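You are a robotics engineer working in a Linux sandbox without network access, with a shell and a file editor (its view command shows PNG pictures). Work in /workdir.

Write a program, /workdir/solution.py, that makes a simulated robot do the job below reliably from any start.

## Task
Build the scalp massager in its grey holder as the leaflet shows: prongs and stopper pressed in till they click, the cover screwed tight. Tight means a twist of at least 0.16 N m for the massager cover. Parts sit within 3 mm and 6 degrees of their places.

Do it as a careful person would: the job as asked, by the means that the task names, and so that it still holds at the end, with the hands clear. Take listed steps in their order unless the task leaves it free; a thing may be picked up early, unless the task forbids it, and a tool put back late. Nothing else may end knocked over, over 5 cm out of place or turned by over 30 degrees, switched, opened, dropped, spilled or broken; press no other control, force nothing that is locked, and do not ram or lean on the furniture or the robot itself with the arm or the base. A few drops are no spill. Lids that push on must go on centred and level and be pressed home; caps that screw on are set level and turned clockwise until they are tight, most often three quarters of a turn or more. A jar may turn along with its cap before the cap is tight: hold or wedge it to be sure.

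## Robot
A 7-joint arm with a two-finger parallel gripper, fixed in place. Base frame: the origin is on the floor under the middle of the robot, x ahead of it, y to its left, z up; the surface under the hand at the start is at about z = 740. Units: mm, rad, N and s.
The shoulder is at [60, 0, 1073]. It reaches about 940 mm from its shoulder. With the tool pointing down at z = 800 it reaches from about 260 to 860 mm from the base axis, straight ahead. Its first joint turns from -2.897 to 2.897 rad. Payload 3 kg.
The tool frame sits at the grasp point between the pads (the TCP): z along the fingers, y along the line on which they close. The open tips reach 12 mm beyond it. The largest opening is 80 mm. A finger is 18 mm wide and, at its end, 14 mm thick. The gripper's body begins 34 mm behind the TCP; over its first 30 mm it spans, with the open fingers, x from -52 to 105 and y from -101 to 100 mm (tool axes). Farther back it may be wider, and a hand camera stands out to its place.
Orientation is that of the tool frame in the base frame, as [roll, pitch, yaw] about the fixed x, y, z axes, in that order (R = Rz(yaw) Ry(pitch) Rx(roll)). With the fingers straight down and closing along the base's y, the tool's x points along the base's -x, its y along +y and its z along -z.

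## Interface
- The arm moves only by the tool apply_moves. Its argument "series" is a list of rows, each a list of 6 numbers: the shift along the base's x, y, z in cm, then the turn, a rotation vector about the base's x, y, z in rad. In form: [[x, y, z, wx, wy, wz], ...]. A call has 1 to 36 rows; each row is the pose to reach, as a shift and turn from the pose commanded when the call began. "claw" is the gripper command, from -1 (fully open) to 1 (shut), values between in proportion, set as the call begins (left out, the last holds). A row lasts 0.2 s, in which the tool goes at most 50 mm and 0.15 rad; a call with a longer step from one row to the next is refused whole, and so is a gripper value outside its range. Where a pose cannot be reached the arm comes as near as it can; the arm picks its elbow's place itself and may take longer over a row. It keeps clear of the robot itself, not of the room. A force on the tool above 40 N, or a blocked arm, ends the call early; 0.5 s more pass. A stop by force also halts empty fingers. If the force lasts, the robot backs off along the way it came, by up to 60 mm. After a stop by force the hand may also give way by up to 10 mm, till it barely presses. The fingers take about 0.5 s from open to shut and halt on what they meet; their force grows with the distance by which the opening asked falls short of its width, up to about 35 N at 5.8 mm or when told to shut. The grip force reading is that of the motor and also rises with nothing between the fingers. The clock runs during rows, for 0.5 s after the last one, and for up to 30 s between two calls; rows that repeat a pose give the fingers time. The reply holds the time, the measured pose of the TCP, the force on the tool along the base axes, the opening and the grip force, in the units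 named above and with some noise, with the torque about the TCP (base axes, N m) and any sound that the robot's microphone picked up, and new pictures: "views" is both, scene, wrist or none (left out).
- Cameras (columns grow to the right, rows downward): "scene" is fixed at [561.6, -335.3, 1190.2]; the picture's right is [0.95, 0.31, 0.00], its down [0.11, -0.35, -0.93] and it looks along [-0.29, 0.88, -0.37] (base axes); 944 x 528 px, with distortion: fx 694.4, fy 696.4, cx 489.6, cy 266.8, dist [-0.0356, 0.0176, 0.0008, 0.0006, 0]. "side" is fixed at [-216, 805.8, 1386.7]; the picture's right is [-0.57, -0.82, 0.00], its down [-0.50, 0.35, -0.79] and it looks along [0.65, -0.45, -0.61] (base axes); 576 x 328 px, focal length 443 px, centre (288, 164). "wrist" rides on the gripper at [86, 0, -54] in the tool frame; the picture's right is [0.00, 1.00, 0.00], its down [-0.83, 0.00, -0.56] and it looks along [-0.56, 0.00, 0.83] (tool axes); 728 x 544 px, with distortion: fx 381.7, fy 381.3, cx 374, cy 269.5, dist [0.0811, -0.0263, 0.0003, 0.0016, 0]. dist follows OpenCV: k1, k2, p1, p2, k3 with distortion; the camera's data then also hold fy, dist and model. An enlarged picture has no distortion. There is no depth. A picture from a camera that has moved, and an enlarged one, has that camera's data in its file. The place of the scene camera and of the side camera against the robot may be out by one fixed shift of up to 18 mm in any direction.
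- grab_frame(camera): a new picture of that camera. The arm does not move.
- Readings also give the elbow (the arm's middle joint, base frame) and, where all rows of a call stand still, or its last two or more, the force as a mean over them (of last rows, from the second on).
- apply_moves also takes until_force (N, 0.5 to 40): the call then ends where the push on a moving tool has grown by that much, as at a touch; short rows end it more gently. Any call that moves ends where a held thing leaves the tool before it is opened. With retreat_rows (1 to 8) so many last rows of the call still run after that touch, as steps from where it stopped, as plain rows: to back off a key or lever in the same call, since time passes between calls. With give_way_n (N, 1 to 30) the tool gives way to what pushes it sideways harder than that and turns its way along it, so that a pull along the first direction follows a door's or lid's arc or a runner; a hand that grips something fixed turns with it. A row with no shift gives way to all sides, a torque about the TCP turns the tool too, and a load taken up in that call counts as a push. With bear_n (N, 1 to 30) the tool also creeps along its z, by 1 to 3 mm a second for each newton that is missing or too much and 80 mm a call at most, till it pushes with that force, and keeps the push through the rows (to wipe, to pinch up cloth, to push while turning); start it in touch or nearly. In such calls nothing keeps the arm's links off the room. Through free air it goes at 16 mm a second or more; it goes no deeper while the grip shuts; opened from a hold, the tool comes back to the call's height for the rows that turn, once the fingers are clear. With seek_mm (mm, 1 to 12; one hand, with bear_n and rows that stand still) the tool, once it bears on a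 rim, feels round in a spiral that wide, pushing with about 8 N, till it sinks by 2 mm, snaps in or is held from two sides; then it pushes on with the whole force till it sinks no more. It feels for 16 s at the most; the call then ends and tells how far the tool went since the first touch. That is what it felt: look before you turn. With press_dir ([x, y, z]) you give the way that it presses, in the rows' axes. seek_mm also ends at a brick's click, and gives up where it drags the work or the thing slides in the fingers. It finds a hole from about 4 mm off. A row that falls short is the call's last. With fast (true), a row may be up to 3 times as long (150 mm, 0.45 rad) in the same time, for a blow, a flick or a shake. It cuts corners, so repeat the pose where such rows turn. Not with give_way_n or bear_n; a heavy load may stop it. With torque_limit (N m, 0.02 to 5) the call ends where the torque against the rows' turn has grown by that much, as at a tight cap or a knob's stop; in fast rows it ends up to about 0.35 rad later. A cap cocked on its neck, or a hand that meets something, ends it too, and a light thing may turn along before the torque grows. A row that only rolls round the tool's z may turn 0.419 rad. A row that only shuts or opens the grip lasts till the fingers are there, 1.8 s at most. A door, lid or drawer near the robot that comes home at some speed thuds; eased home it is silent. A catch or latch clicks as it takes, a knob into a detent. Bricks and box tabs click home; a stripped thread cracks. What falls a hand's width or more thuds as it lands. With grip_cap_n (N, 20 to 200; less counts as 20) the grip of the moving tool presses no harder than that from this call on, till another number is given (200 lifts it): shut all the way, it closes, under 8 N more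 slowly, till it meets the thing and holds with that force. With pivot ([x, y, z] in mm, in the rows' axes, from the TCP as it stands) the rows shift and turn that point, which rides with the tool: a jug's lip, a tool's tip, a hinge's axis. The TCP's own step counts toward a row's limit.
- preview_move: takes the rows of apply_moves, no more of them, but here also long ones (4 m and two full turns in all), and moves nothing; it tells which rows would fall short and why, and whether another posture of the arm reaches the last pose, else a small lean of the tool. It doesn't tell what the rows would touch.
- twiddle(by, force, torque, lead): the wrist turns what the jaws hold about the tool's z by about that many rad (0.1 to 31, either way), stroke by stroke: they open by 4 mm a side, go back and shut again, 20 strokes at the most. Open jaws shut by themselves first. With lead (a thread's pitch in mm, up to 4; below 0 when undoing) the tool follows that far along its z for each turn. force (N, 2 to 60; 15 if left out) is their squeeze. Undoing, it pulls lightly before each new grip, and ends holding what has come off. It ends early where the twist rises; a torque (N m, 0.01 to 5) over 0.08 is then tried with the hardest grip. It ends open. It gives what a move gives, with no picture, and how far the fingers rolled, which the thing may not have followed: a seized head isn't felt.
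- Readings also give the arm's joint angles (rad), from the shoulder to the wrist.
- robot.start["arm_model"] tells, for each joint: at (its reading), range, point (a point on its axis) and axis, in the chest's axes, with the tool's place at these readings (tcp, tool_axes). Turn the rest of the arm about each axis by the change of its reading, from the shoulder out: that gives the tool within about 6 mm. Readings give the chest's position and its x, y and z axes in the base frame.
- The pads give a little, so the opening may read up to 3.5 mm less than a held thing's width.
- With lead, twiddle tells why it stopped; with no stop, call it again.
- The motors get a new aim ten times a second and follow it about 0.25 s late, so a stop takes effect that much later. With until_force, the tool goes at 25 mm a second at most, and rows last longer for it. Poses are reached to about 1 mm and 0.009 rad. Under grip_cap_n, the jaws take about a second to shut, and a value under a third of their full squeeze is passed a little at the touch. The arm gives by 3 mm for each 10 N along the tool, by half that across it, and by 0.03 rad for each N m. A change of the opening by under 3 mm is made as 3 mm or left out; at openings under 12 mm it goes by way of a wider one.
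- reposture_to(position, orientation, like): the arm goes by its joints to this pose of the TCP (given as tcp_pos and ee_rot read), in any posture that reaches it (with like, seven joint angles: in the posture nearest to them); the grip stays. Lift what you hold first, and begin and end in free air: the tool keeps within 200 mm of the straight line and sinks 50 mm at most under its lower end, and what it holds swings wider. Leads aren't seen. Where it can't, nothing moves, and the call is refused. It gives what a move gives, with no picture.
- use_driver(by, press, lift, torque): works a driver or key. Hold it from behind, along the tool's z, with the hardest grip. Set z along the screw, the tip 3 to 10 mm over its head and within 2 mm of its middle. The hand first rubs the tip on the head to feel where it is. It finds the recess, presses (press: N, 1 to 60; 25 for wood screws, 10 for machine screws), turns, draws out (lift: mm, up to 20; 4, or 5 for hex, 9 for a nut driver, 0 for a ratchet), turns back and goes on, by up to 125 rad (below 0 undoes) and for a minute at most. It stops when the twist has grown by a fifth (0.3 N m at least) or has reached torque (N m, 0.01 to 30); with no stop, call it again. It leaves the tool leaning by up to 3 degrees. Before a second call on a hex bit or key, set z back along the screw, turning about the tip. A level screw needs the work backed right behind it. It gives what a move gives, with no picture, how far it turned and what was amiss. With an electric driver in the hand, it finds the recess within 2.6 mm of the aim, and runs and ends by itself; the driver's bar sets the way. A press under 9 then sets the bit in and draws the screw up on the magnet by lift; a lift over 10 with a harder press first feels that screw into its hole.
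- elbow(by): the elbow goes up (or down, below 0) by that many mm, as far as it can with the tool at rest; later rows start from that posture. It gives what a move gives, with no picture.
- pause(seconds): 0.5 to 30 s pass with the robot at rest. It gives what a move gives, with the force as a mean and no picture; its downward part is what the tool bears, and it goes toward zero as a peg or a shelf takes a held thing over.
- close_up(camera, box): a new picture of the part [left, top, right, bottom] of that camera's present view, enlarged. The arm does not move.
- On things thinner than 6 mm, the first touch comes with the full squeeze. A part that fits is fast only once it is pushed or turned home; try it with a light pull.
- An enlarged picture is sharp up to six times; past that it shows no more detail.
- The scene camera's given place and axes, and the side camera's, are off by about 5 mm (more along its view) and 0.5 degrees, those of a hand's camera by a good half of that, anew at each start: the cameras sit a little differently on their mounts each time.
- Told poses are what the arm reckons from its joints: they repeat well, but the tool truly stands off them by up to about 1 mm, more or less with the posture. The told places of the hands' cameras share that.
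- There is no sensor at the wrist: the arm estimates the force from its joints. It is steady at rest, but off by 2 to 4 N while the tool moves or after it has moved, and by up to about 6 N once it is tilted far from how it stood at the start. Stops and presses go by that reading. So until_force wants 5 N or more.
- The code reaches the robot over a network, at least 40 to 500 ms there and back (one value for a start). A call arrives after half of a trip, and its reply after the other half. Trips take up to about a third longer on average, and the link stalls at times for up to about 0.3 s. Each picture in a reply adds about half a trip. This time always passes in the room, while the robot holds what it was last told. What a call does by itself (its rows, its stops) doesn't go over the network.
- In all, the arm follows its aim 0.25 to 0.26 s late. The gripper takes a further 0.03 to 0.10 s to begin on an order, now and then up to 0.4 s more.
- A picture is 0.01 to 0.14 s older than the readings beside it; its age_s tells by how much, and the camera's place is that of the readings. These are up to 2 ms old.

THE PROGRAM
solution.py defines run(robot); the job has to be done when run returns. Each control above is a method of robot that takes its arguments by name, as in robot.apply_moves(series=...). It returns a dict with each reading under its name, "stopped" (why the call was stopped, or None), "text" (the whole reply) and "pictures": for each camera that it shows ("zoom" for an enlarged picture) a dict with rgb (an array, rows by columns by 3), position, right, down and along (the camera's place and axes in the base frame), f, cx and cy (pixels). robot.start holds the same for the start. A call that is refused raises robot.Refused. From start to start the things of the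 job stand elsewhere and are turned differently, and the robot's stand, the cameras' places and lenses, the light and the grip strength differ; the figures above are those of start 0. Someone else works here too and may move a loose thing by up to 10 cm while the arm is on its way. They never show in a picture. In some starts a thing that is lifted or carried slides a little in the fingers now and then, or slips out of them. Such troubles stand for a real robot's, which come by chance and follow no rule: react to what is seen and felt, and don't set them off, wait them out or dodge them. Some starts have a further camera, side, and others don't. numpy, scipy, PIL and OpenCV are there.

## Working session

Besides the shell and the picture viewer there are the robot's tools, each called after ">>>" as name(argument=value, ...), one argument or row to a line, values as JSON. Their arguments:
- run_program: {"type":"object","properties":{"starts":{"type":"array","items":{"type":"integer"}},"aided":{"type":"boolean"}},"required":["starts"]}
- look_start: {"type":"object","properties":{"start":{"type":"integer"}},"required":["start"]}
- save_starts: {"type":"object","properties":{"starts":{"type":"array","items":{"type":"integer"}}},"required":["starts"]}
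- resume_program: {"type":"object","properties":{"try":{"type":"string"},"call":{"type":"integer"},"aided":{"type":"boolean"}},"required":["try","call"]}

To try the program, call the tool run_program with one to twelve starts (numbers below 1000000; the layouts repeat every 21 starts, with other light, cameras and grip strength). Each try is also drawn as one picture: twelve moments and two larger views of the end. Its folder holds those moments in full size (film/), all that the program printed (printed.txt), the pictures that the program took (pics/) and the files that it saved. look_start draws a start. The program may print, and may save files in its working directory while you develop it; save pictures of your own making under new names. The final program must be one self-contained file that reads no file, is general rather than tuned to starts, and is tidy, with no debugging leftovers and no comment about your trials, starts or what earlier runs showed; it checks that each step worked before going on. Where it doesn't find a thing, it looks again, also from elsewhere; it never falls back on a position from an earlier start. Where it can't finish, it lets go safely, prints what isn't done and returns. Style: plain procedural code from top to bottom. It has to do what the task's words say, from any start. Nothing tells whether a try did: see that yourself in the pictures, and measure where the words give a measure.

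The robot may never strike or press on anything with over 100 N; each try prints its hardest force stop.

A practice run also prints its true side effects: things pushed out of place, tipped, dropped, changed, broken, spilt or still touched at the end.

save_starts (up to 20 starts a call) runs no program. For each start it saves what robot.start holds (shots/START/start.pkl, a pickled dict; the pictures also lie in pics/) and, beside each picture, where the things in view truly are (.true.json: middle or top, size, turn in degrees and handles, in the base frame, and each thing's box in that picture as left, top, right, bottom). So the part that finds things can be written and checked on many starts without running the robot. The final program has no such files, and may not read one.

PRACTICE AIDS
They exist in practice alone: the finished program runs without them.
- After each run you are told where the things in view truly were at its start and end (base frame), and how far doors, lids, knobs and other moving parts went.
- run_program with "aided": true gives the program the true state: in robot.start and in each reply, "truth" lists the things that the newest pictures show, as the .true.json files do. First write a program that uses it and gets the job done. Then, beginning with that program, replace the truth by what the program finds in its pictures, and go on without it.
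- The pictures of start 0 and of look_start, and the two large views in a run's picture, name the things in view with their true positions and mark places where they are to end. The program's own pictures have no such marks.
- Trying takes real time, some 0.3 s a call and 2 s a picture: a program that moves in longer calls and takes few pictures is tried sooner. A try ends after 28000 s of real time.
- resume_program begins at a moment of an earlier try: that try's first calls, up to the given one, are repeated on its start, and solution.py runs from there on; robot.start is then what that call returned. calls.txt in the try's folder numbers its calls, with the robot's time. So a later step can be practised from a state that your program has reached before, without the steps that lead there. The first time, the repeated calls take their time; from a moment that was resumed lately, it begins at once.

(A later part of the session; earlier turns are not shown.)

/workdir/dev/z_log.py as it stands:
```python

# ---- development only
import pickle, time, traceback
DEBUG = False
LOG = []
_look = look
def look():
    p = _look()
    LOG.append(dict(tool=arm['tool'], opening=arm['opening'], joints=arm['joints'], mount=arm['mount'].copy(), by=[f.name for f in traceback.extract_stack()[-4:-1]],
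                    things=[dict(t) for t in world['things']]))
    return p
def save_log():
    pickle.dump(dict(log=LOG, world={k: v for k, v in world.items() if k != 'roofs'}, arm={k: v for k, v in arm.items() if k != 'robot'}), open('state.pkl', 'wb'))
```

```bash
cd /workdir; ls; ls dev; wc -l dev/*.py; cat dev/mk.sh; cat dev/a_head.py dev/b_kin.py dev/c_shapes.py
```

```text
__pycache__
dev
pics
runs
shots
solution.py
start0
a_head.py
b_kin.py
c_shapes.py
ch.py
collect.py
d_vision.py
e_search.py
f_room.py
g_motion.py
h_survey.py
i_grasps.py
lib.py
lm.py
meas.py
meas2.py
meas3.py
meas4.py
mk.sh
mont.py
sv.py
t1.py
t2.py
t3.py
t4.py
t5.py
t6.py
x0.py
z_cal.py
z_log.py
z_survey.py
   92 dev/a_head.py
   64 dev/b_kin.py
  119 dev/c_shapes.py
   20 dev/ch.py
   28 dev/collect.py
  182 dev/d_vision.py
  148 dev/e_search.py
  146 dev/f_room.py
  101 dev/g_motion.py
  157 dev/h_survey.py
  160 dev/i_grasps.py
   35 dev/lib.py
    7 dev/lm.py
   25 dev/meas.py
   19 dev/meas2.py
   54 dev/meas3.py
   24 dev/meas4.py
   10 dev/mont.py
    9 dev/sv.py
   20 dev/t1.py
   31 dev/t2.py
   32 dev/t3.py
   48 dev/t4.py
   33 dev/t5.py
   15 dev/t6.py
   59 dev/x0.py
   29 dev/z_cal.py
   13 dev/z_log.py
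    8 dev/z_survey.py
 1688 total
#!/bin/bash
cd /workdir; cat dev/[a-w]_*.py dev/z_log.py "$@" > solution.py; python3 -m py_compile solution.py
"""Build the scalp massager in its holder: plate, five prongs, tank, cover, stopper.

Lengths are in mm, and poses are 4 x 4 matrices in the base frame.
"""
import itertools
from functools import cache

import cv2
import numpy as np
from scipy.ndimage import binary_erosion, map_coordinates
from scipy.spatial.transform import Rotation

TABLE = 740.0
UP = np.array([0.0, 0.0, 1.0])

arm = {}     # the robot, its model and its latest readings
world = {}   # what the pictures have shown so far


class Trouble(Exception):
    """A step did not go as planned; it may be tried again after a new look."""


# ---------------------------------------------------------------- poses

def pose(position=(0, 0, 0), axes=np.eye(3)):
    result = np.eye(4)
    result[:3, :3], result[:3, 3] = axes, position
    return result


def turn(axis, degrees):
    return pose(axes=cv2.Rodrigues(np.radians(degrees) * np.eye(3)['xyz'.index(axis)])[0])


def flat(x, y, z, yaw=0.0):
    return pose((x, y, z)) @ turn('z', yaw)


def raised(place, height):
    return pose(UP * height) @ place


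def apply(place, points):
    """Points in the frame of one pose, or of each of a stack of poses, in base coordinates."""
    points = np.asarray(points, float)
    origin = place[..., :3, 3] if points.ndim == 1 else place[..., None, :3, 3]
    return points @ np.swapaxes(place[..., :3, :3], -1, -2) + origin


def inv(place):
    return np.linalg.inv(place)


def unit(vector):
    return vector / (np.linalg.norm(vector, axis=-1, keepdims=True) + 1e-12)


def bearing(vector):
    return np.degrees(np.arctan2(vector[1], vector[0]))


def heading(yaw):
    return turn('z', yaw)[:3, 0]


def apart(one, other):
    """The distance (mm) and the angle (rad) between two poses."""
    angle = Rotation.from_matrix(one[:3, :3] @ other[:3, :3].T).magnitude()
    return np.linalg.norm(one[:3, 3] - other[:3, 3]), angle


def lean(place):
    """Degrees between a pose's z axis and the vertical."""
    return np.degrees(np.arccos(np.clip(place[2, 2], -1, 1)))


def hand_down(position, yaw, tilt=0.0, roll=0.0):
    """A tool pose with the fingers down and the camera toward yaw; a tilt above 0 raises the camera."""
    return flat(*position, yaw) @ turn('x', 180 + roll) @ turn('y', tilt)


def between(start, end, shares):
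    """Poses on the straight way from start to end."""
    shares = np.asarray(shares, float)[:, None]
    spin = Rotation.from_matrix(end[:3, :3] @ start[:3, :3].T).as_rotvec()
    result = np.tile(start, (len(shares), 1, 1))
    result[:, :3, :3] = Rotation.from_rotvec(shares * spin).as_matrix() @ start[:3, :3]
    result[:, :3, 3] += shares * (end[:3, 3] - start[:3, 3])
    return result


# ---------------------------------------------------------------- the arm's kinematics

def learn_arm(start):
    model = start['arm_model']
    chest = pose(start['chest position'], np.array(start['chest axes']).T)
    arm['zero'] = np.array(model['at'])
    arm['low'], arm['high'] = np.array(model['range']).T
    arm['points'] = apply(chest, model['point'])
    arm['axes'] = unit(np.array(model['axis']) @ chest[:3, :3].T)
    arm['zero tool'] = pose(start['tcp_pos'], Rotation.from_euler('xyz', start['ee_rot']).as_matrix())


def forward(joints):
    """For a stack of postures: a point on each joint's axis, the axes, and the tool poses."""
    link = np.tile(np.eye(4), (len(joints), 1, 1))
    points, axes = [], []
    for j, (point, axis) in enumerate(zip(arm['points'], arm['axes'])):
        points.append(apply(link, point))
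        axes.append(link[:, :3, :3] @ axis)
        step = np.tile(np.eye(4), (len(joints), 1, 1))
        step[:, :3, :3] = Rotation.from_rotvec((joints[:, j] - arm['zero'][j])[:, None] * axis).as_matrix()
        step[:, :3, 3] = point - step[:, :3, :3] @ point
        link = link @ step
    return np.stack(points, 1), np.stack(axes, 1), link @ arm['zero tool']


def joint_room(joints):
    """How far each posture stays from the joints' ends and from a stretched elbow (rad)."""
    room = np.minimum(joints - arm['low'], arm['high'] - joints).min(-1)
    return np.minimum(room, joints[..., 3] - 0.5)


def solve(targets, joints, steps=8, relax=False):
    """Postures for a stack of tool poses by the least joint motion, and whether they get there.

    With relax, the spare freedom is used to keep the joints off their ends and the elbow up.
    """
    joints = np.array(joints, float)
    for step in range(steps + 1):
        points, axes, tools = forward(joints)
        spin = Rotation.from_matrix(targets[..., :3, :3] @ np.swapaxes(tools[:, :3, :3], 1, 2)).as_rotvec()
        error = np.c_[(targets[..., :3, 3] - tools[:, :3, 3]) / 300, spin]
        if step == steps:
            return joints, np.linalg.norm(error, axis=1) < 0.004
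        jacobian = np.concatenate([np.cross(axes, tools[:, None, :3, 3] - points) / 300, axes], 2)
        across = np.swapaxes(jacobian, 1, 2)
        inverse = jacobian @ np.linalg.inv(across @ jacobian + 0.001 * np.eye(6))
        change = (inverse @ error[..., None])[..., 0]
        if relax and step < steps - 6:
            wish = np.exp(4 * (arm['low'] - joints)) - np.exp(4 * (joints - arm['high']))
            wish[:, 2] -= 0.08 * joints[:, 2]
            change += wish - (inverse @ across @ wish[..., None])[..., 0]
        change /= np.maximum(1, np.abs(change).max(1, keepdims=True) / 0.4)
        joints = np.clip(joints + change, arm['low'], arm['high'])


def seed_postures(target):
    swing = np.radians(bearing(target[:3, 3] - arm['points'][0]))
    seeds = [[swing + side, 0.5, -1.2 * side, 1.9, bend, 0.8, roll]
             for side, bend in ((0, 0), (0.6, 1.2), (-0.6, -1.2), (0.5, -1.2), (-0.5, 1.2))
             for roll in (1.0, -1.0, -2.8)]
    return np.array(seeds + [arm['joints']])



# ---------------------------------------------------------------- shapes

def turned(profile, x=0.0, y=0.0):
    """A round solid about an upright axis, from rows of (z, inner radius, outer radius)."""
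    return {'middle': (x, y), 'half': (1, 1), 'round': True, 'profile': np.array(profile, float)}


def disc(radius, z, x=0.0, y=0.0):
    return turned([(z, 0, radius), (z + 0.1, 0, radius)], x, y)


def box(x, y, z, hollow=False):
    """A box from the ranges of its coordinates; a hollow one cuts into the solids listed before it."""
    return {'middle': (np.mean(x), np.mean(y)), 'half': (np.ptp(x) / 2, np.ptp(y) / 2), 'round': False,
            'profile': np.array([(min(z), hollow, 1), (max(z), hollow, 1)], float)}


HOLES = [(0, 0), (16.3, 16.3), (-16.3, 16.3), (-16.3, -16.3), (16.3, -16.3)]
SEAT = 44.0          # the plate's underside above the holder's
FLOOR = 4.6          # the plate's floor above its underside
PRONG_LENGTH = 32.5  # from the collar to the tip
STOPPER_ON_BLOCK = flat(102, 0, 40)

# A part's z axis points up once it is built in, and its origin lies in the face that it then rests on.
SHAPES = {
    'holder': [box((-55.6, 55.6), (-55.6, 55.6), (0.8, 4.9)),
               turned([(4.9, 36, 47.8), (SEAT, 36, 47.8), (SEAT, 41.7, 47.8), (48.2, 41.7, 47.8), (49, 41.7, 46.6)]),
               box((-50, 50), (-8.3, 8.3), (SEAT, 50), hollow=True)],
    'plate': [turned([(0, 0, 39.6), (1.2, 0, 40.7), (FLOOR, 0, 40.7), (FLOOR, 34.8, 36.4), (14.6, 34.8, 36.4)]),
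              box((43, 55.2), (-6, 6), (0, 14.5)), box((-55.2, -43), (-6, 6), (0, 14.5)),
              box((-44, 44), (-6, 6), (0, FLOOR))],
    'prong': [turned([(-30.8, 0, 1.8), (-30, 0, 2.5), (-27.5, 0, 3.5), (-12, 0, 4.8), (0, 0, 4.8), (0, 0, 7.0),
                      (3.5, 0, 7.1), (3.5, 0, 5.5), (15.9, 0, 5.5), (16.6, 0, 4.9)])],
    'tank': [turned([(0, 0, 32.4), (1.3, 0, 33.55), (38, 0, 33.55), (46, 0, 10.6), (72, 0, 10.6)])],
    'cover': [turned([(0, 37.5, 41), (6, 37.5, 40.5), (40, 37.5, 40.4), (42.2, 35, 39.3), (50, 12.6, 21.6),
                      (66.7, 12.6, 21.6), (67.6, 12.6, 20.8)])],
    'stopper': [turned([(-8, 0, 6.5), (0, 0, 6.5), (0, 0, 10.45), (13, 0, 10.45), (13.9, 0, 9.4)])],
    'block': [box((-88, 122), (-28, 28), (0, 3)), box((-88, 122), (-21, 21), (3, 40))],
    'leaflet': [box((-210, 210), (0, 2), (0, 297))],
    'plate holes': [disc(5.15, FLOOR, *hole) for hole in HOLES],
    'block holes': [disc(5.15, 40, 34 * k) for k in range(-2, 3)],
    'tank mouth': [disc(7.0, 72)],
}
SHAPES['heads'] = [turned(SHAPES['prong'][0]['profile'][5:] + (FLOOR, 0, 0), *hole) for hole in HOLES]

HAND_BODY = [box((-17, 17), (-100, 100), (-60, -34)), box((-25, 25), (-100, 100), (-100, -60)),
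             box((-52, -17), (-16, 16), (-80, -45)), box((17, 76), (-10, 10), (-90, -62)),
             box((76, 98), (-13, 13), (-81, -49)), box((98, 108), (-13, 13), (-75, -57)),
             box((-42, 42), (-95, 95), (-160, -100))]


def fingers(opening):
    return [box((-9.5, 9.5), (side * opening / 2, side * (opening / 2 + thickness)), z)
            for side in (-1, 1)
            for thickness, z in ((15, (-6, 12)), (18.5, (-11, -6)), (22, (-17, -11)), (25.5, (-34, -17)))]


def inside(solids, points):
    result = np.zeros(points.shape[:-1], bool)
    for solid in solids:
        z, inner, outer = solid['profile'].T
        level = (points[..., 2] >= z[0]) & (points[..., 2] <= z[-1])
        some = points[level]
        across = np.abs(some[:, :2] - solid['middle']) / solid['half']
        size = np.hypot(*across.T) if solid['round'] else np.maximum(*across.T)
        result[level] = np.where(size < np.interp(some[:, 2], z, outer),
                                 size >= np.interp(some[:, 2], z, inner), result[level])
    return result


def corners(solid):
    """The solid's surface as a grid of vertices: along its profile, and round its axis."""
    rows = solid['profile']
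    path = np.r_[rows[:, [2, 0]], rows[::-1, [1, 0]]]
    path = path[np.abs(path - np.roll(path, 1, 0)).sum(1) > 0]
    angles = np.linspace(0, 2 * np.pi, 60, endpoint=False)
    ring = np.c_[np.cos(angles), np.sin(angles)] if solid['round'] else [(1, 1), (-1, 1), (-1, -1), (1, -1)]
    xy = path[:, None, :1] * np.multiply(ring, solid['half']) + solid['middle']
    return np.dstack([xy, np.repeat(path[:, 1:], len(ring), 1)])


@cache
def creases(kind):
    """Points on the edges between a shape's facets: place, direction, and both facets' normals."""
    found = []
    for grid in map(corners, SHAPES[kind]):
        onward, around = np.roll(grid, -1, 0) - grid, np.roll(grid, -1, 1) - grid
        normals = unit(np.cross(around + np.roll(around, -1, 0), onward))
        for edges, axis in ((onward, 1), (around, 0)):
            flats = [a.reshape(-1, 3) for a in (grid, edges, normals, np.roll(normals, 1, axis))]
            for k, (start, edge, one, other) in enumerate(zip(*flats)):
                share = np.linalg.norm(edge) / 2.0
                count = round(share) if share > 1 else int(k * share % 1 < share)
                found += [(start + edge * (i + 0.5) / count, unit(edge), one, other) for i in range(count)]
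    points, _, one, other = found = np.array(found).swapaxes(0, 1)
    return found[:, inside(SHAPES[kind], points - 0.03 * (one + other))]


@cache
def skin(kind):
    """Points a millimetre apart all over a shape's surface."""
    vertices = np.concatenate([corners(solid).reshape(-1, 3) for solid in SHAPES[kind]])
    axes = [np.linspace(low + 0.01, high - 0.01, int(high - low) + 2)
            for low, high in zip(vertices.min(0), vertices.max(0))]
    grid = np.stack(np.meshgrid(*axes), -1)
    filled = inside(SHAPES[kind], grid)
    return grid[filled & ~binary_erosion(filled)]


def box_skin(boxes, spacing):
    found = []
    for vertices in (corners(solid).reshape(-1, 3) for solid in boxes):
        low, high = vertices.min(0), vertices.max(0)
        axes = [np.linspace(a, b, int((b - a) / spacing) + 2) for a, b in zip(low, high)]
        grid = np.stack(np.meshgrid(*axes), -1).reshape(-1, 3)
        found.append(grid[((grid == low) | (grid == high)).any(1)])
    return np.concatenate(found)
```

```bash
cd /workdir; cat dev/d_vision.py dev/e_search.py
```

```text
# ---------------------------------------------------------------- pictures and outlines

CAMERA_IN_TOOL = np.array([86.0, 0.0, -54.0])
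WOOD = np.array([200.0, 172.0, 130.0])   # every picture is scaled so that the table has this colour

# Each of these is above zero where a pixel has the thing's colour.
COLOURS = {
    'holder': lambda r, g, b: np.minimum(25 - (r - b), 0.8 * (150 - g)),
    'plate': lambda r, g, b: np.minimum(0.5 * (r - 95), 2 * (b - 0.8 * r)),
    'prong': lambda r, g, b: r + b - 2.15 * g - 6,
    'heads': lambda r, g, b: r + b - 2.15 * g - 6,
    'tank': lambda r, g, b: r - 2.3 * b - 15,
    'cover': lambda r, g, b: g - 1.15 * r - 6,
    'stopper': lambda r, g, b: np.minimum(0.5 * (r - 95), 2 * (b - 0.8 * r)),
    'leaflet': lambda r, g, b: b - 0.8 * r + 5,
    'plate holes': lambda r, g, b: hollows(b, 0.8),
    'block holes': lambda r, g, b: hollows(r, 0.5),
    'tank mouth': lambda r, g, b: hollows(r, 0.8),
}
LOOKS = {'plate': ('plate', 'plate holes'), 'block': ('block holes',), 'tank': ('tank', 'tank mouth')}


def hollows(image, share):
    """Above zero in spots that are darker than this share of their surroundings."""
    return share * cv2.morphologyEx(image.copy(), cv2.MORPH_CLOSE, np.ones((71, 71))) - image


def is_wood(rgb):
    red, green, blue = np.moveaxis(np.log(rgb + 8), -1, 0)
    return (np.abs(red - green - 0.16) < 0.24) & (np.abs(green - blue - 0.36) < 0.24)


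def develop(shot):
    """A picture of the wrist camera, freed from distortion and from colour cast."""
    lens = np.array([[shot['f'], 0, shot['cx']], [0, shot['fy'], shot['cy']], [0, 0, 1]])
    rgb = cv2.GaussianBlur(shot['rgb'].astype(np.float32), (0, 0), 0.8)
    rgb = cv2.undistort(rgb, lens, np.array(shot['dist']))
    wood = is_wood(rgb)
    if wood.mean() > 0.03:
        arm['gain'] = (WOOD / np.median(rgb[wood], 0)).astype(np.float32)
    told = pose(shot['position'], np.array([shot['right'], shot['down'], shot['along']]).T)
    return {'rgb': rgb * arm['gain'], 'lens': lens, 'told': told, 'tool': arm['tool'], 'opening': arm['opening']}


def colour(picture, kind):
    if kind not in picture:
        picture[kind] = COLOURS[kind](*np.moveaxis(picture['rgb'], -1, 0))
    return picture[kind]


def camera(picture):
    return picture['told'] @ arm['mount']


def pixels(picture, points):
    seen = apply(inv(camera(picture)), points) @ picture['lens'].T
    return seen[..., :2] / np.maximum(seen[..., 2:], 1e-3)


def on_level(picture, spots, height):
    """Where the rays through these pixels meet a level plane."""
    eye = camera(picture)
    rays = np.c_[spots, np.ones(len(spots))] @ inv(picture['lens']).T @ eye[:3, :3].T
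    return eye[:3, 3] + rays * (height - eye[2, 3]) / np.minimum(rays[:, 2:], -1e-3)


def sample(image, spots, outside=np.nan):
    return map_coordinates(image, [spots[..., 1], spots[..., 0]], order=1, cval=outside)


def blocked(picture, points, things):
    """Which points are out of the picture, or behind the fingers or one of these things."""
    eye = camera(picture)[:3, 3]
    hidden = np.isnan(sample(picture['rgb'][..., 0], pixels(picture, points)))
    ways = unit(eye - points)[:, None]
    near_eye = eye - ways * np.arange(50, 125, 2.0)[:, None]
    before = np.arange(50, 125, 2.0) < np.linalg.norm(eye - points, axis=1)[:, None]
    hidden |= (inside(fingers(picture['opening'] - 1), apply(inv(picture['tool']), near_eye)) & before).any(1)
    for thing in things:
        local = apply(inv(thing['place']), points[:, None] + ways * np.arange(2, 100, 2.0)[:, None])
        if np.linalg.norm(local[:, ::8], axis=2).min(initial=999) < 140:
            hidden |= inside(SHAPES[thing['kind']], local).any(1)
    return hidden


def outline(kind, place, picture):
    """Points on a thing's outline as the camera sees it, and the way out of the thing at each."""
    points, along, one, other = creases(kind)
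    rays = points - apply(inv(place), camera(picture)[:3, 3])
    rim = (rays * one).sum(1) * (rays * other).sum(1) < 0
    points, rays, between_facets = points[rim], unit(rays[rim]), (one + other)[rim]
    out = unit(np.cross(along[rim], rays))
    out *= np.sign((out * between_facets).sum(1, keepdims=True))
    steps = np.r_[np.arange(-70, 70, 2.5), np.arange(-4.4, 4.5, 0.8)][:, None]
    free = ~inside(SHAPES[kind], (points + 0.3 * out)[:, None] + rays[:, None] * steps).any(1)
    return apply(place, points[free]), out[free] @ place[:3, :3].T


def edges(kind, place, picture, others, reach):
    """The visible outline: its points, the ways out, and how far out (mm) the picture has the edge.

    The last is NaN where no edge of the thing's colour lies within reach. The fourth result is the
    size of a pixel at each point.
    """
    found = []
    for look in LOOKS.get(kind, [kind]):
        points, out = outline(look, place, picture)
        things = list(others) + [{'kind': kind, 'place': place}] * (look != kind)
        seen = ~blocked(picture, points + 0.7 * out + 0.5 * UP, things) & ~blocked(picture, points - 0.7 * out + 0.5 * UP, things)
        points, out = points[seen], out[seen]
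        size = 1 / np.linalg.norm(pixels(picture, points + out) - pixels(picture, points), axis=1)
        found.append((points, out, nearest_edge(picture, look, points, out, size, reach), size))
    return [np.concatenate(part) for part in zip(*found)]


def nearest_edge(picture, look, points, out, size, reach):
    span = int(2 * reach / np.median(size)) + 4 if len(points) else 4
    steps = np.arange(-span - 4, span + 5) / 2
    lines = points[:, None] + (size[:, None] * steps)[..., None] * out[:, None]
    values = sample(colour(picture, look), pixels(picture, lines))
    within, beyond = values[:, :-8], values[:, 8:]
    fall = values[:, 3:-5] - values[:, 5:-3]
    worth = np.where((within > 0) & (beyond < 0.3 * within) & (within - beyond > 14), fall, 0)
    peak = (fall >= np.roll(fall, 1, 1)) & (fall >= np.roll(fall, -1, 1))
    worth = (worth * peak * np.exp(-(steps[4:-4] * 2 / span) ** 2))[:, 1:-1]
    best, rows = np.nan_to_num(worth).argmax(1) + 1, np.arange(len(points))
    a, b, c = (fall[rows, best + k] for k in (-1, 0, 1))
    offset = (steps[4:-4][best] + (c - a) / (4 * (2 * b - a - c) + 1e-6)) * size
    return np.where(worth[rows, best - 1] > 0, offset, np.nan)


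def leverage(points, out, frame):
    """How far each point moves outward as its thing shifts (mm) and turns (degrees) in a frame."""
    out = out @ frame[:3, :3]
    return np.c_[out, np.radians(np.cross(apply(inv(frame), points), out))]


def nudge(step):
    return pose(step[:3], Rotation.from_rotvec(step[3:], degrees=True).as_matrix())


def robust_step(matches, spread, done, reach, worth=25):
    """The least-squares step from matches (leverage, offsets, pixel sizes) and a prior of this spread.

    Neighbouring matches err alike, so all of them together count as no more than worth.
    """
    rows, offsets, sizes = (np.concatenate(part) for part in zip(*matches))
    found = np.isfinite(offsets)
    rows, offsets, sizes = rows[found], offsets[found], sizes[found]
    prior = np.diag(1 / np.maximum(spread, 1e-3) ** 2)
    step = np.zeros(len(spread))
    for scale in (reach, reach / 2, reach / 4, reach / 6):
        misfit = (offsets - rows @ step) / np.maximum(scale, 0.6 * sizes)
        weights = 1 / (1 + misfit ** 2) ** 2 / (0.5 * sizes) ** 2 / max(1, len(rows) / worth)
        step = np.linalg.solve(rows.T * weights @ rows + prior, rows.T * weights @ offsets - prior @ done)
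    return step


def fit(kind, guess, pictures, spread, others=(), reach=6.0, frame=None):
    """The pose near a guess whose outline agrees best with the pictures, and the share that agrees.

    spread: how far the guess may be off, along (mm) and about (degrees) the axes of the frame, which
    are those of the base through the thing's origin unless given.
    """
    frame = pose(guess[:3, 3]) if frame is None else frame
    done = np.zeros(6)
    for reach in np.geomspace(reach, 1.2, 4 + int(reach / 4)):
        moved = frame @ nudge(done)
        found = [edges(kind, moved @ inv(frame) @ guess, picture, others, reach) for picture in pictures]
        matches = [(leverage(points, out, moved), offsets, sizes) for points, out, offsets, sizes in found]
        done = done + robust_step(matches, np.array(spread, float), done, reach)
    place = frame @ nudge(done) @ inv(frame) @ guess
    return place, agreement(kind, place, pictures, others)


def agreement(kind, place, pictures, others=()):
    """The share of a thing's visible outline that the pictures bear out; little counts where little shows."""
    found = [edges(kind, place, picture, others, 1.5) for picture in pictures]
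    good = np.concatenate([np.abs(offsets) < 0.3 + 2 * sizes for _, _, offsets, sizes in found])
    return good.sum() / max(len(good), 0.6 * len(outline(LOOKS.get(kind, [kind])[0], place, pictures[0])[0]), 1)


# ---------------------------------------------------------------- finding things on the table

SPAN = 500   # the maps reach this far to each side of world['middle']

# How each thing rests, the height at which it is best told from above, and the turns worth trying.
RESTING = {
    'holder': (np.eye(4), 6, range(0, 90, 10)),
    'leaflet': (turn('x', -27), 0, range(0, 360, 6)),
    'block': (np.eye(4), 40, range(0, 180, 4)),
    'stopper': (flat(0, 0, 40), 54, [0]),
    'plate': (np.eye(4), 9, range(0, 180, 10)),
    'tank': (np.eye(4), 38, [0]),
    'cover': (np.eye(4), 42, [0]),
    'prong': (flat(8, 0, 6.9) @ turn('y', 83), 7, range(0, 180, 12)),
}
# What the view from above leaves open.
VARIANTS = {'prong': [turn('z', 0), turn('z', 180)], 'leaflet': [pose((x, 0, 0)) for x in (-90, -45, 0, 45, 90)]}
CONVINCING = {'holder': 0.7, 'leaflet': 0.35, 'block': 0.45, 'stopper': 0.55, 'plate': 0.55, 'tank': 0.4, 'cover': 0.4,
              'prong': 0.6}


def cells(points, size):
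    """Row and column of the map cell under each point."""
    index = np.clip(np.rint((points[..., :2] - world['middle'][:2] + SPAN) / size), 0, 2 * SPAN // size)
    return index[..., 0].astype(int), index[..., 1].astype(int)


def cell_points(size, height=TABLE):
    steps = np.arange(-SPAN, SPAN + 1, size)
    return np.stack(np.meshgrid(steps, steps, [0], indexing='ij'), -1)[:, :, 0] + [*world['middle'][:2], height]


def top_view(pictures, test, height, size):
    """For each map cell at this height, the share of the pictures that show it and pass the test there."""
    grid, layers = cell_points(size, height), []
    for picture in pictures:
        image = np.where(picture['rgb'].any(-1), test(picture), np.nan).astype(np.float32)
        for solid in fingers(picture['opening']):
            spots = pixels(picture, apply(picture['tool'], corners(solid).reshape(-1, 3)))
            cv2.fillConvexPoly(image, cv2.convexHull(spots.astype(np.int32)), np.nan)
        layers.append(sample(image, pixels(picture, grid)))
    return np.nansum(layers, 0) / np.maximum(np.isfinite(layers).sum(0), 1)


def round_kernel(radius):
    return cv2.getStructuringElement(cv2.MORPH_ELLIPSE, (2 * int(radius) + 1,) * 2)


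def stamp(look, place, size):
    """A filter that answers with 1 where a thing, turned as given, is seen from above."""
    spots = np.rint(apply(place, skin(look))[:, :2] / size).astype(int)
    half = np.abs(spots).max() + 3
    shape = np.zeros((2 * half + 1,) * 2, np.float32)
    shape[tuple((spots + half).T)] = 1
    band = cv2.dilate(shape, round_kernel(2)) - shape
    return shape / shape.sum() - band / band.sum()


def lie_down(place):
    """The pose in which a prong comes to rest here, on the table or on the holder's or block's foot."""
    way = heading(bearing(place[:3, 2]))
    z, _, radius = SHAPES['prong'][0]['profile'].T
    points = np.array([*place[:2, 3], TABLE + 2]) + z[:, None] * way
    ground = np.zeros(len(z))
    for thing in known('holder', 'block'):
        foot = SHAPES[thing['kind']][:1]
        ground[inside(foot, apply(inv(thing['place']), points))] = foot[0]['profile'][-1, 0]
    slopes = np.linspace(-0.2, 0.4, 61)
    heights = (ground + radius - slopes[:, None] * (z + 5)).max(1)
    slope = slopes[heights.argmin()]
    height = TABLE + heights.min() + 5 * slope
    return flat(*place[:2, 3], height, bearing(way)) @ turn('y', 90 - np.degrees(np.arcsin(slope)))


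def fit_resting(kind, guess, pictures, others, reach):
    if kind != 'prong':
        return fit(kind, guess, pictures, (reach, reach, 7 if kind == 'holder' else 0.7, 0, 0, 10), others, reach)
    guess, _ = fit(kind, lie_down(guess), pictures, (reach, reach, 3, 4, 4, 15), others, reach)
    place, quality = fit(kind, lie_down(guess), pictures, (2, 2, 0.5, 2, 2, 5), others, 2)
    return lie_down(place), quality


def known(*kinds, but=None):
    return [thing for thing in world['things'] if thing is not but and (not kinds or thing['kind'] in kinds)]


def loose(*kinds):
    return [thing for thing in known(*kinds) if not thing['set']]


def forget(thing):
    world['things'] = known(but=thing)


def search(kind, pictures, count=1):
    """Add up to count things of this kind that the pictures show to the known ones."""
    rest, height, yaws = RESTING[kind]
    look = LOOKS.get(kind, [kind])[0]
    size = {'leaflet': 8, 'holder': 4}.get(kind, 2)
    share = top_view(pictures, lambda picture: colour(picture, look) > 0, TABLE + height, size)
    if kind == 'prong':
        share -= cv2.morphologyEx(share, cv2.MORPH_OPEN, round_kernel(9))
    if kind != 'holder':
        share *= world['area'][::size // 2, ::size // 2]
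    for thing in known(kind):
        share = erase(share, thing, size)
    stamps = [stamp(look, turn('z', yaw) @ rest, size) for yaw in yaws]
    for _ in range(count + 4):
        scores = np.array([cv2.filter2D(share, -1, each, borderType=cv2.BORDER_CONSTANT) for each in stamps])
        if kind == 'leaflet':
            scores *= [(cell_points(size) - world['middle']) @ heading(yaw + 90) > 0 for yaw in yaws]
        if scores.max() < 0.08:
            return
        k, *cell = np.unravel_index(scores.argmax(), scores.shape)
        spot = cell_points(size)[tuple(cell)][:2]
        guesses = [flat(*spot, TABLE, yaws[k]) @ variant @ rest for variant in VARIANTS.get(kind, [np.eye(4)])]
        place, quality = max((fit_resting(kind, guess, pictures, known(), 3 * size) for guess in guesses), key=second)
        print('     try', kind, np.round(place[:3, 3], 1), round(scores.max(), 2), round(quality, 2)) if DEBUG or quality < CONVINCING[kind] else 0  # DEV
        convincing = quality > CONVINCING[kind] + max(0, 0.25 - scores.max())
        if convincing:
            world['things'].append({'kind': kind, 'place': place, 'set': kind in ('holder', 'leaflet')})
            count -= 1
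        if count == 0:
            return
        share = erase(share, {'kind': look, 'place': place if convincing else guesses[len(guesses) // 2]}, size)


def second(pair):
    return pair[1]


def erase(image, thing, size, margin=3):
    covered = np.zeros(image.shape, np.uint8)
    covered[cells(apply(thing['place'], skin(thing['kind'])), size)] = 1
    return image * (cv2.dilate(covered, round_kernel(margin / size)) == 0)


def map_table(pictures):
    """Where bare wood shows, and the table's extent."""
    wood = top_view(pictures, lambda picture: is_wood(picture['rgb']), TABLE, 2) > 0.15
    wood = cv2.morphologyEx(wood.astype(np.uint8), cv2.MORPH_OPEN, round_kernel(4))
    _, labels, stats, _ = cv2.connectedComponentsWithStats(wood)
    top = labels == 1 + stats[1:, cv2.CC_STAT_AREA].argmax()
    world['wood'] = wood
    world['table'] = cv2.fillConvexPoly(np.zeros_like(wood), cv2.convexHull(cv2.findNonZero(top.astype(np.uint8))), 1)
    world['area'] = world['table']
```

```bash
cd /workdir; cat dev/f_room.py dev/g_motion.py
```

```text
# ---------------------------------------------------------------- keeping clear of things

MARGINS = np.array([0.8, 2, 3.5, 5, 8, 12, 18])
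TALLEST = 1010.0   # nothing on the table stands higher than the leaflet


def build_roofs(but=()):
    """Height maps of everything except these things, grown by each of the margins."""
    heights = world['clutter'].copy()
    for thing in known():
        if not any(thing is other for other in but):
            points = apply(thing['place'], skin(thing['kind']))
            np.maximum.at(heights, cells(points, 1), points[:, 2].astype(np.float32))
    roofs, grown = [], 0
    for margin in MARGINS:
        heights = cv2.dilate(heights, round_kernel(round(margin) - grown))
        grown = round(margin)
        roofs.append(heights + np.float32(margin))
    world['roofs'] = np.dstack(roofs)


def margins_kept(points):
    """For each of a stack of point sets, how many of the margins all its points keep."""
    if 'roofs' not in world:
        return (points[..., 2].min(-1)[:, None] > TALLEST + MARGINS).sum(1)
    return (points[..., 2:] > world['roofs'][cells(points, 1)]).all(1).sum(1)


@cache
def hand_skin(opening):
    """Points on the fingers, including the room that they close through, and on the rest of the hand."""
    gap = box((-9.5, 9.5), (-opening / 2, opening / 2), (11.9, 12))
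    return box_skin(fingers(opening) + [gap], 3.0), box_skin(HAND_BODY, 9.0)


def hand_room(tools, opening, load=None):
    """A grade for the room round the hand and its load at each tool pose: 0 collides, 5 is ample."""
    tips, body = hand_skin(round(opening))
    if load is not None:
        tips = np.r_[tips, apply(load['hold'], skin(load['kind'])[::23])]
    grades = []
    for some in np.array_split(tools, len(tools) // 100 + 1):
        bulk = apply(some, body)
        over_table = (bulk[..., 2].min(1)[:, None] > TABLE + MARGINS).sum(1)
        grades.append(np.minimum(margins_kept(apply(some, tips)), np.minimum(margins_kept(bulk), over_table) - 2))
    return np.clip(np.concatenate(grades), 0, 5)


BALL = unit(np.array([p for p in itertools.product((-2, -1, 0, 1, 2), repeat=3) if max(np.abs(p)) == 2], float))


def arm_clear(joints):
    """Whether forearm and wrist, taken as a row of balls, keep off the table and the things on it."""
    points, axes, tools = forward(joints)
    elbow, wrist = points[:, 3], points[:, 4]
    balls = [(apply(tools, (0, 0, -190)), 52), (wrist + 50 * axes[:, 5], 52), (wrist - 50 * axes[:, 5], 52)]
    balls += [(wrist + share * (elbow - wrist), 55 + 30 * share) for share in (0, 0.2, 0.4, 0.6, 0.8, 1)]
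    surface = np.concatenate([middle[:, None] + radius * BALL for middle, radius in balls], 1)
    return (margins_kept(surface) >= 6) & (surface[..., 2].min(1) > TABLE + 10)


def postures(route):
    """Postures at the first of these tool poses from which the arm can follow them all, the nearest first."""
    joints, good = solve(route[-1], seed_postures(route[-1]), 40, relax=True)
    for target in route[::-1]:
        joints = joints[good]
        if len(joints) == 0:
            return joints
        joints, good = solve(target, joints, 6)
        good &= (joint_room(joints) > 0.08) & (np.abs(joints[:, 2]) < 1.6) & arm_clear(joints)
    return np.array(sorted(joints[good], key=effort))


def effort(joints):
    """What a posture costs: the way there, and nearness to the joints' ends."""
    way = np.abs(joints - arm['joints']) @ (1, 1, 1, 1, 0.7, 0.7, 0.35)
    return way + abs(joints[2]) + 0.5 * abs(joints[4]) + 8 * max(0, 0.35 - joint_room(joints))


def choose(options, least=1):
    """The best of the options that is clear and within reach, with its posture; or None.

    An option holds a cost, the fingers' opening, and a route: tool poses joined by straight moves.
    """
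    options = sorted((option for option in options if within_reach(option['route'][-1])), key=lambda option: option['cost'])
    best, bound = None, np.inf
    for batch in (options[k:k + 120] for k in range(0, len(options), 120)):
        if batch[0]['cost'] >= bound:
            break
        for opening in {option['opening'] for option in batch}:
            some = [option for option in batch if option['opening'] == opening]
            for option, grade in zip(some, hand_room(np.array([option['route'][-1] for option in some]), opening)):
                option['grade'] = grade
        for option in sorted((option for option in batch if option['grade'] >= least), key=price):
            if price(option) >= bound:
                break
            option['grade'] = hand_room(waypoints(option['route'], 6), option['opening']).min()
            found = postures(waypoints(option['route'], 45)) if option['grade'] >= least else []
            if len(found) and price(option) + 0.4 * effort(found[0]) < bound:
                best, bound = {**option, 'joints': found[0]}, price(option) + 0.4 * effort(found[0])
    return best


def price(option):
    return option['cost'] + (9, 6, 3.5, 2, 1, 0)[option['grade']]


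def within_reach(tool):
    return np.linalg.norm(apply(tool, (0, 0, -207)) - arm['points'][0]) < 795


def waypoints(route, spacing):
    found = [route[0][None]]
    for start, end in zip(route, route[1:]):
        distance, angle = apart(start, end)
        count = int(max(distance, 120 * angle) / spacing) + 1
        found.append(between(start, end, np.arange(1, count + 1) / count))
    return np.concatenate(found)


def lifted(joints, height):
    """A posture like this one with the hand at least so high, drawn in where the arm is far out."""
    tool = forward(joints[None])[2][0]
    target = raised(tool, max(0, height - tool[2, 3]))
    inward = -heading(bearing(tool[:3, 3] - arm['points'][0]))
    for pull in (0, 30, 70, 120):
        found, good = solve(pose(pull * inward) @ target, joints[None], 20)
        if good[0] and joint_room(found[0]) > 0.05:
            return found[0]
    return joints


def joint_path(goal, load):
    """Postures on a clear way to the goal, as low as the things in between allow."""
    ends = np.array([arm['joints'], goal])
    wanted = min(4, hand_room(forward(ends)[2], arm['opening'], load).min())
    for height in (0, 830, 870, 910, 960, 1020, 1090):
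        path = np.array([ends[0], lifted(ends[0], height), lifted(goal, height), goal])
        counts = [int(np.abs(b - a).max() / 0.03) + 2 for a, b in zip(path, path[1:])]
        steps = np.concatenate([np.linspace(a, b, count) for a, b, count in zip(path, path[1:], counts)])
        tools = forward(steps)[2]
        if hand_room(tools, arm['opening'], load).min() >= wanted and arm_clear(steps[6:]).all():
            return path
    raise Trouble('there is no clear way for the arm')


# ---------------------------------------------------------------- moving

def note(reply):
    arm['tool'] = pose(reply['tcp_pos'], Rotation.from_euler('xyz', reply['ee_rot']).as_matrix())
    arm['joints'], arm['opening'] = np.array(reply['joint angles']), reply['opening']
    arm['sounds'] += [line for line in reply['text'].splitlines() if line.startswith('heard')]
    return reply


def stay(rows=1, **options):
    return note(arm['robot'].apply_moves(series=[[0.0] * 6] * rows, **options))


def look():
    return develop(stay(views='wrist')['pictures']['wrist'])


def set_opening(width):
    stay(2, claw=float(np.clip(1 - width / 40, -1, 1)))


def glide(target, stride=25.0, **options):
    """Move in a straight line, by stride mm a row. Tells whether a force ended the move."""
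    if apart(arm['tool'], target)[1] > 0.1:
        stride = min(stride, 17)
    steps = waypoints([arm['tool'], target], stride)[1:]
    for batch in np.array_split(steps, len(steps) // 36 + 1):
        shifts = (batch[:, :3, 3] - arm['tool'][:3, 3]) / 10
        turns = Rotation.from_matrix(batch[:, :3, :3] @ arm['tool'][:3, :3].T).as_rotvec()
        if note(arm['robot'].apply_moves(series=np.c_[shifts, turns].tolist(), **options))['stopped']:
            return True
    return False


def settle(target, stride=25.0):
    """Move through free air to a pose, and correct what is left."""
    for _ in range(3):
        if glide(target, stride):
            raise Trouble('the hand met something')
        distance, angle = apart(arm['tool'], target)
        if distance < 0.4 and angle < 0.006:
            return
    if distance > 2.0 or angle > 0.03:
        raise Trouble('the hand did not get to its place')


def feel_down(target, force):
    """Go down to a pose till the push has grown by force. Gives the height above it that is left."""
    if arm['tool'][2, 3] < target[2, 3] + 12 or not glide(raised(target, 8), 5, until_force=force):
        glide(target, 2, until_force=force)
    return arm['tool'][2, 3] - target[2, 3]


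def swing_to(joints):
    """One stretch by the joints. Tells whether the arm took the posture that was asked for."""
    tool = forward(joints[None])[2][0]
    angles = Rotation.from_matrix(tool[:3, :3]).as_euler('xyz')
    try:
        reply = arm['robot'].reposture_to(position=tool[:3, 3].tolist(), orientation=angles.tolist(), like=joints.tolist())
    except arm['robot'].Refused:
        return False
    if note(reply)['stopped']:
        raise Trouble('the arm met something on its way')
    if np.abs(arm['joints'] - joints).max() > 0.15: print('   posture off', (arm['joints'] - joints).round(2), joints.round(2)) # DEV
    return np.abs(arm['joints'] - joints).max() < 0.2


def travel(goal, load=None):
    """Go by the joints to a posture, in short stretches along a clear way."""
    for stretch in (0.6, 0.3):
        path, stops = joint_path(goal, load), []
        for start, end in zip(path, path[1:]):
            count = int(np.ceil((np.abs(end - start) / (1, 1, 1, 1, 2, 2, 3)).max() / stretch - 0.01))
            stops += list(np.linspace(start, end, count + 1)[1:])
        if all(map(swing_to, stops)):
            return
    raise Trouble('the arm does not take the posture that is needed')


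def rise(height):
    """Lift the hand straight up to a height, drawing it in where the arm is far out."""
    if arm['tool'][2, 3] < height - 2:
        glide(forward(lifted(arm['joints'], height)[None])[2][0], 35)


def view_from_above(point, height):
    """A picture of a point on the table, from as nearly overhead as the arm can get."""
    outward = bearing(point - arm['points'][0])
    options = []
    for yaw, slant in itertools.product(range(-180, 180, 30), (0, 12, 24, 36)):
        eye = [*point[:2], TABLE] + height * (UP - np.tan(np.radians(slant)) * heading(outward))
        aim = Rotation.from_rotvec(-slant * heading(outward + 90), degrees=True).as_matrix()
        tool = pose(eye, aim) @ hand_down((0, 0, 0), outward + yaw, 34) @ pose(-CAMERA_IN_TOOL)
        options.append({'cost': slant / 5, 'opening': round(arm['opening']), 'route': [tool]})
    best = choose(options, least=4)
    if best is None:
        raise Trouble('no place to look from')
    travel(best['joints'])
    return look()
```

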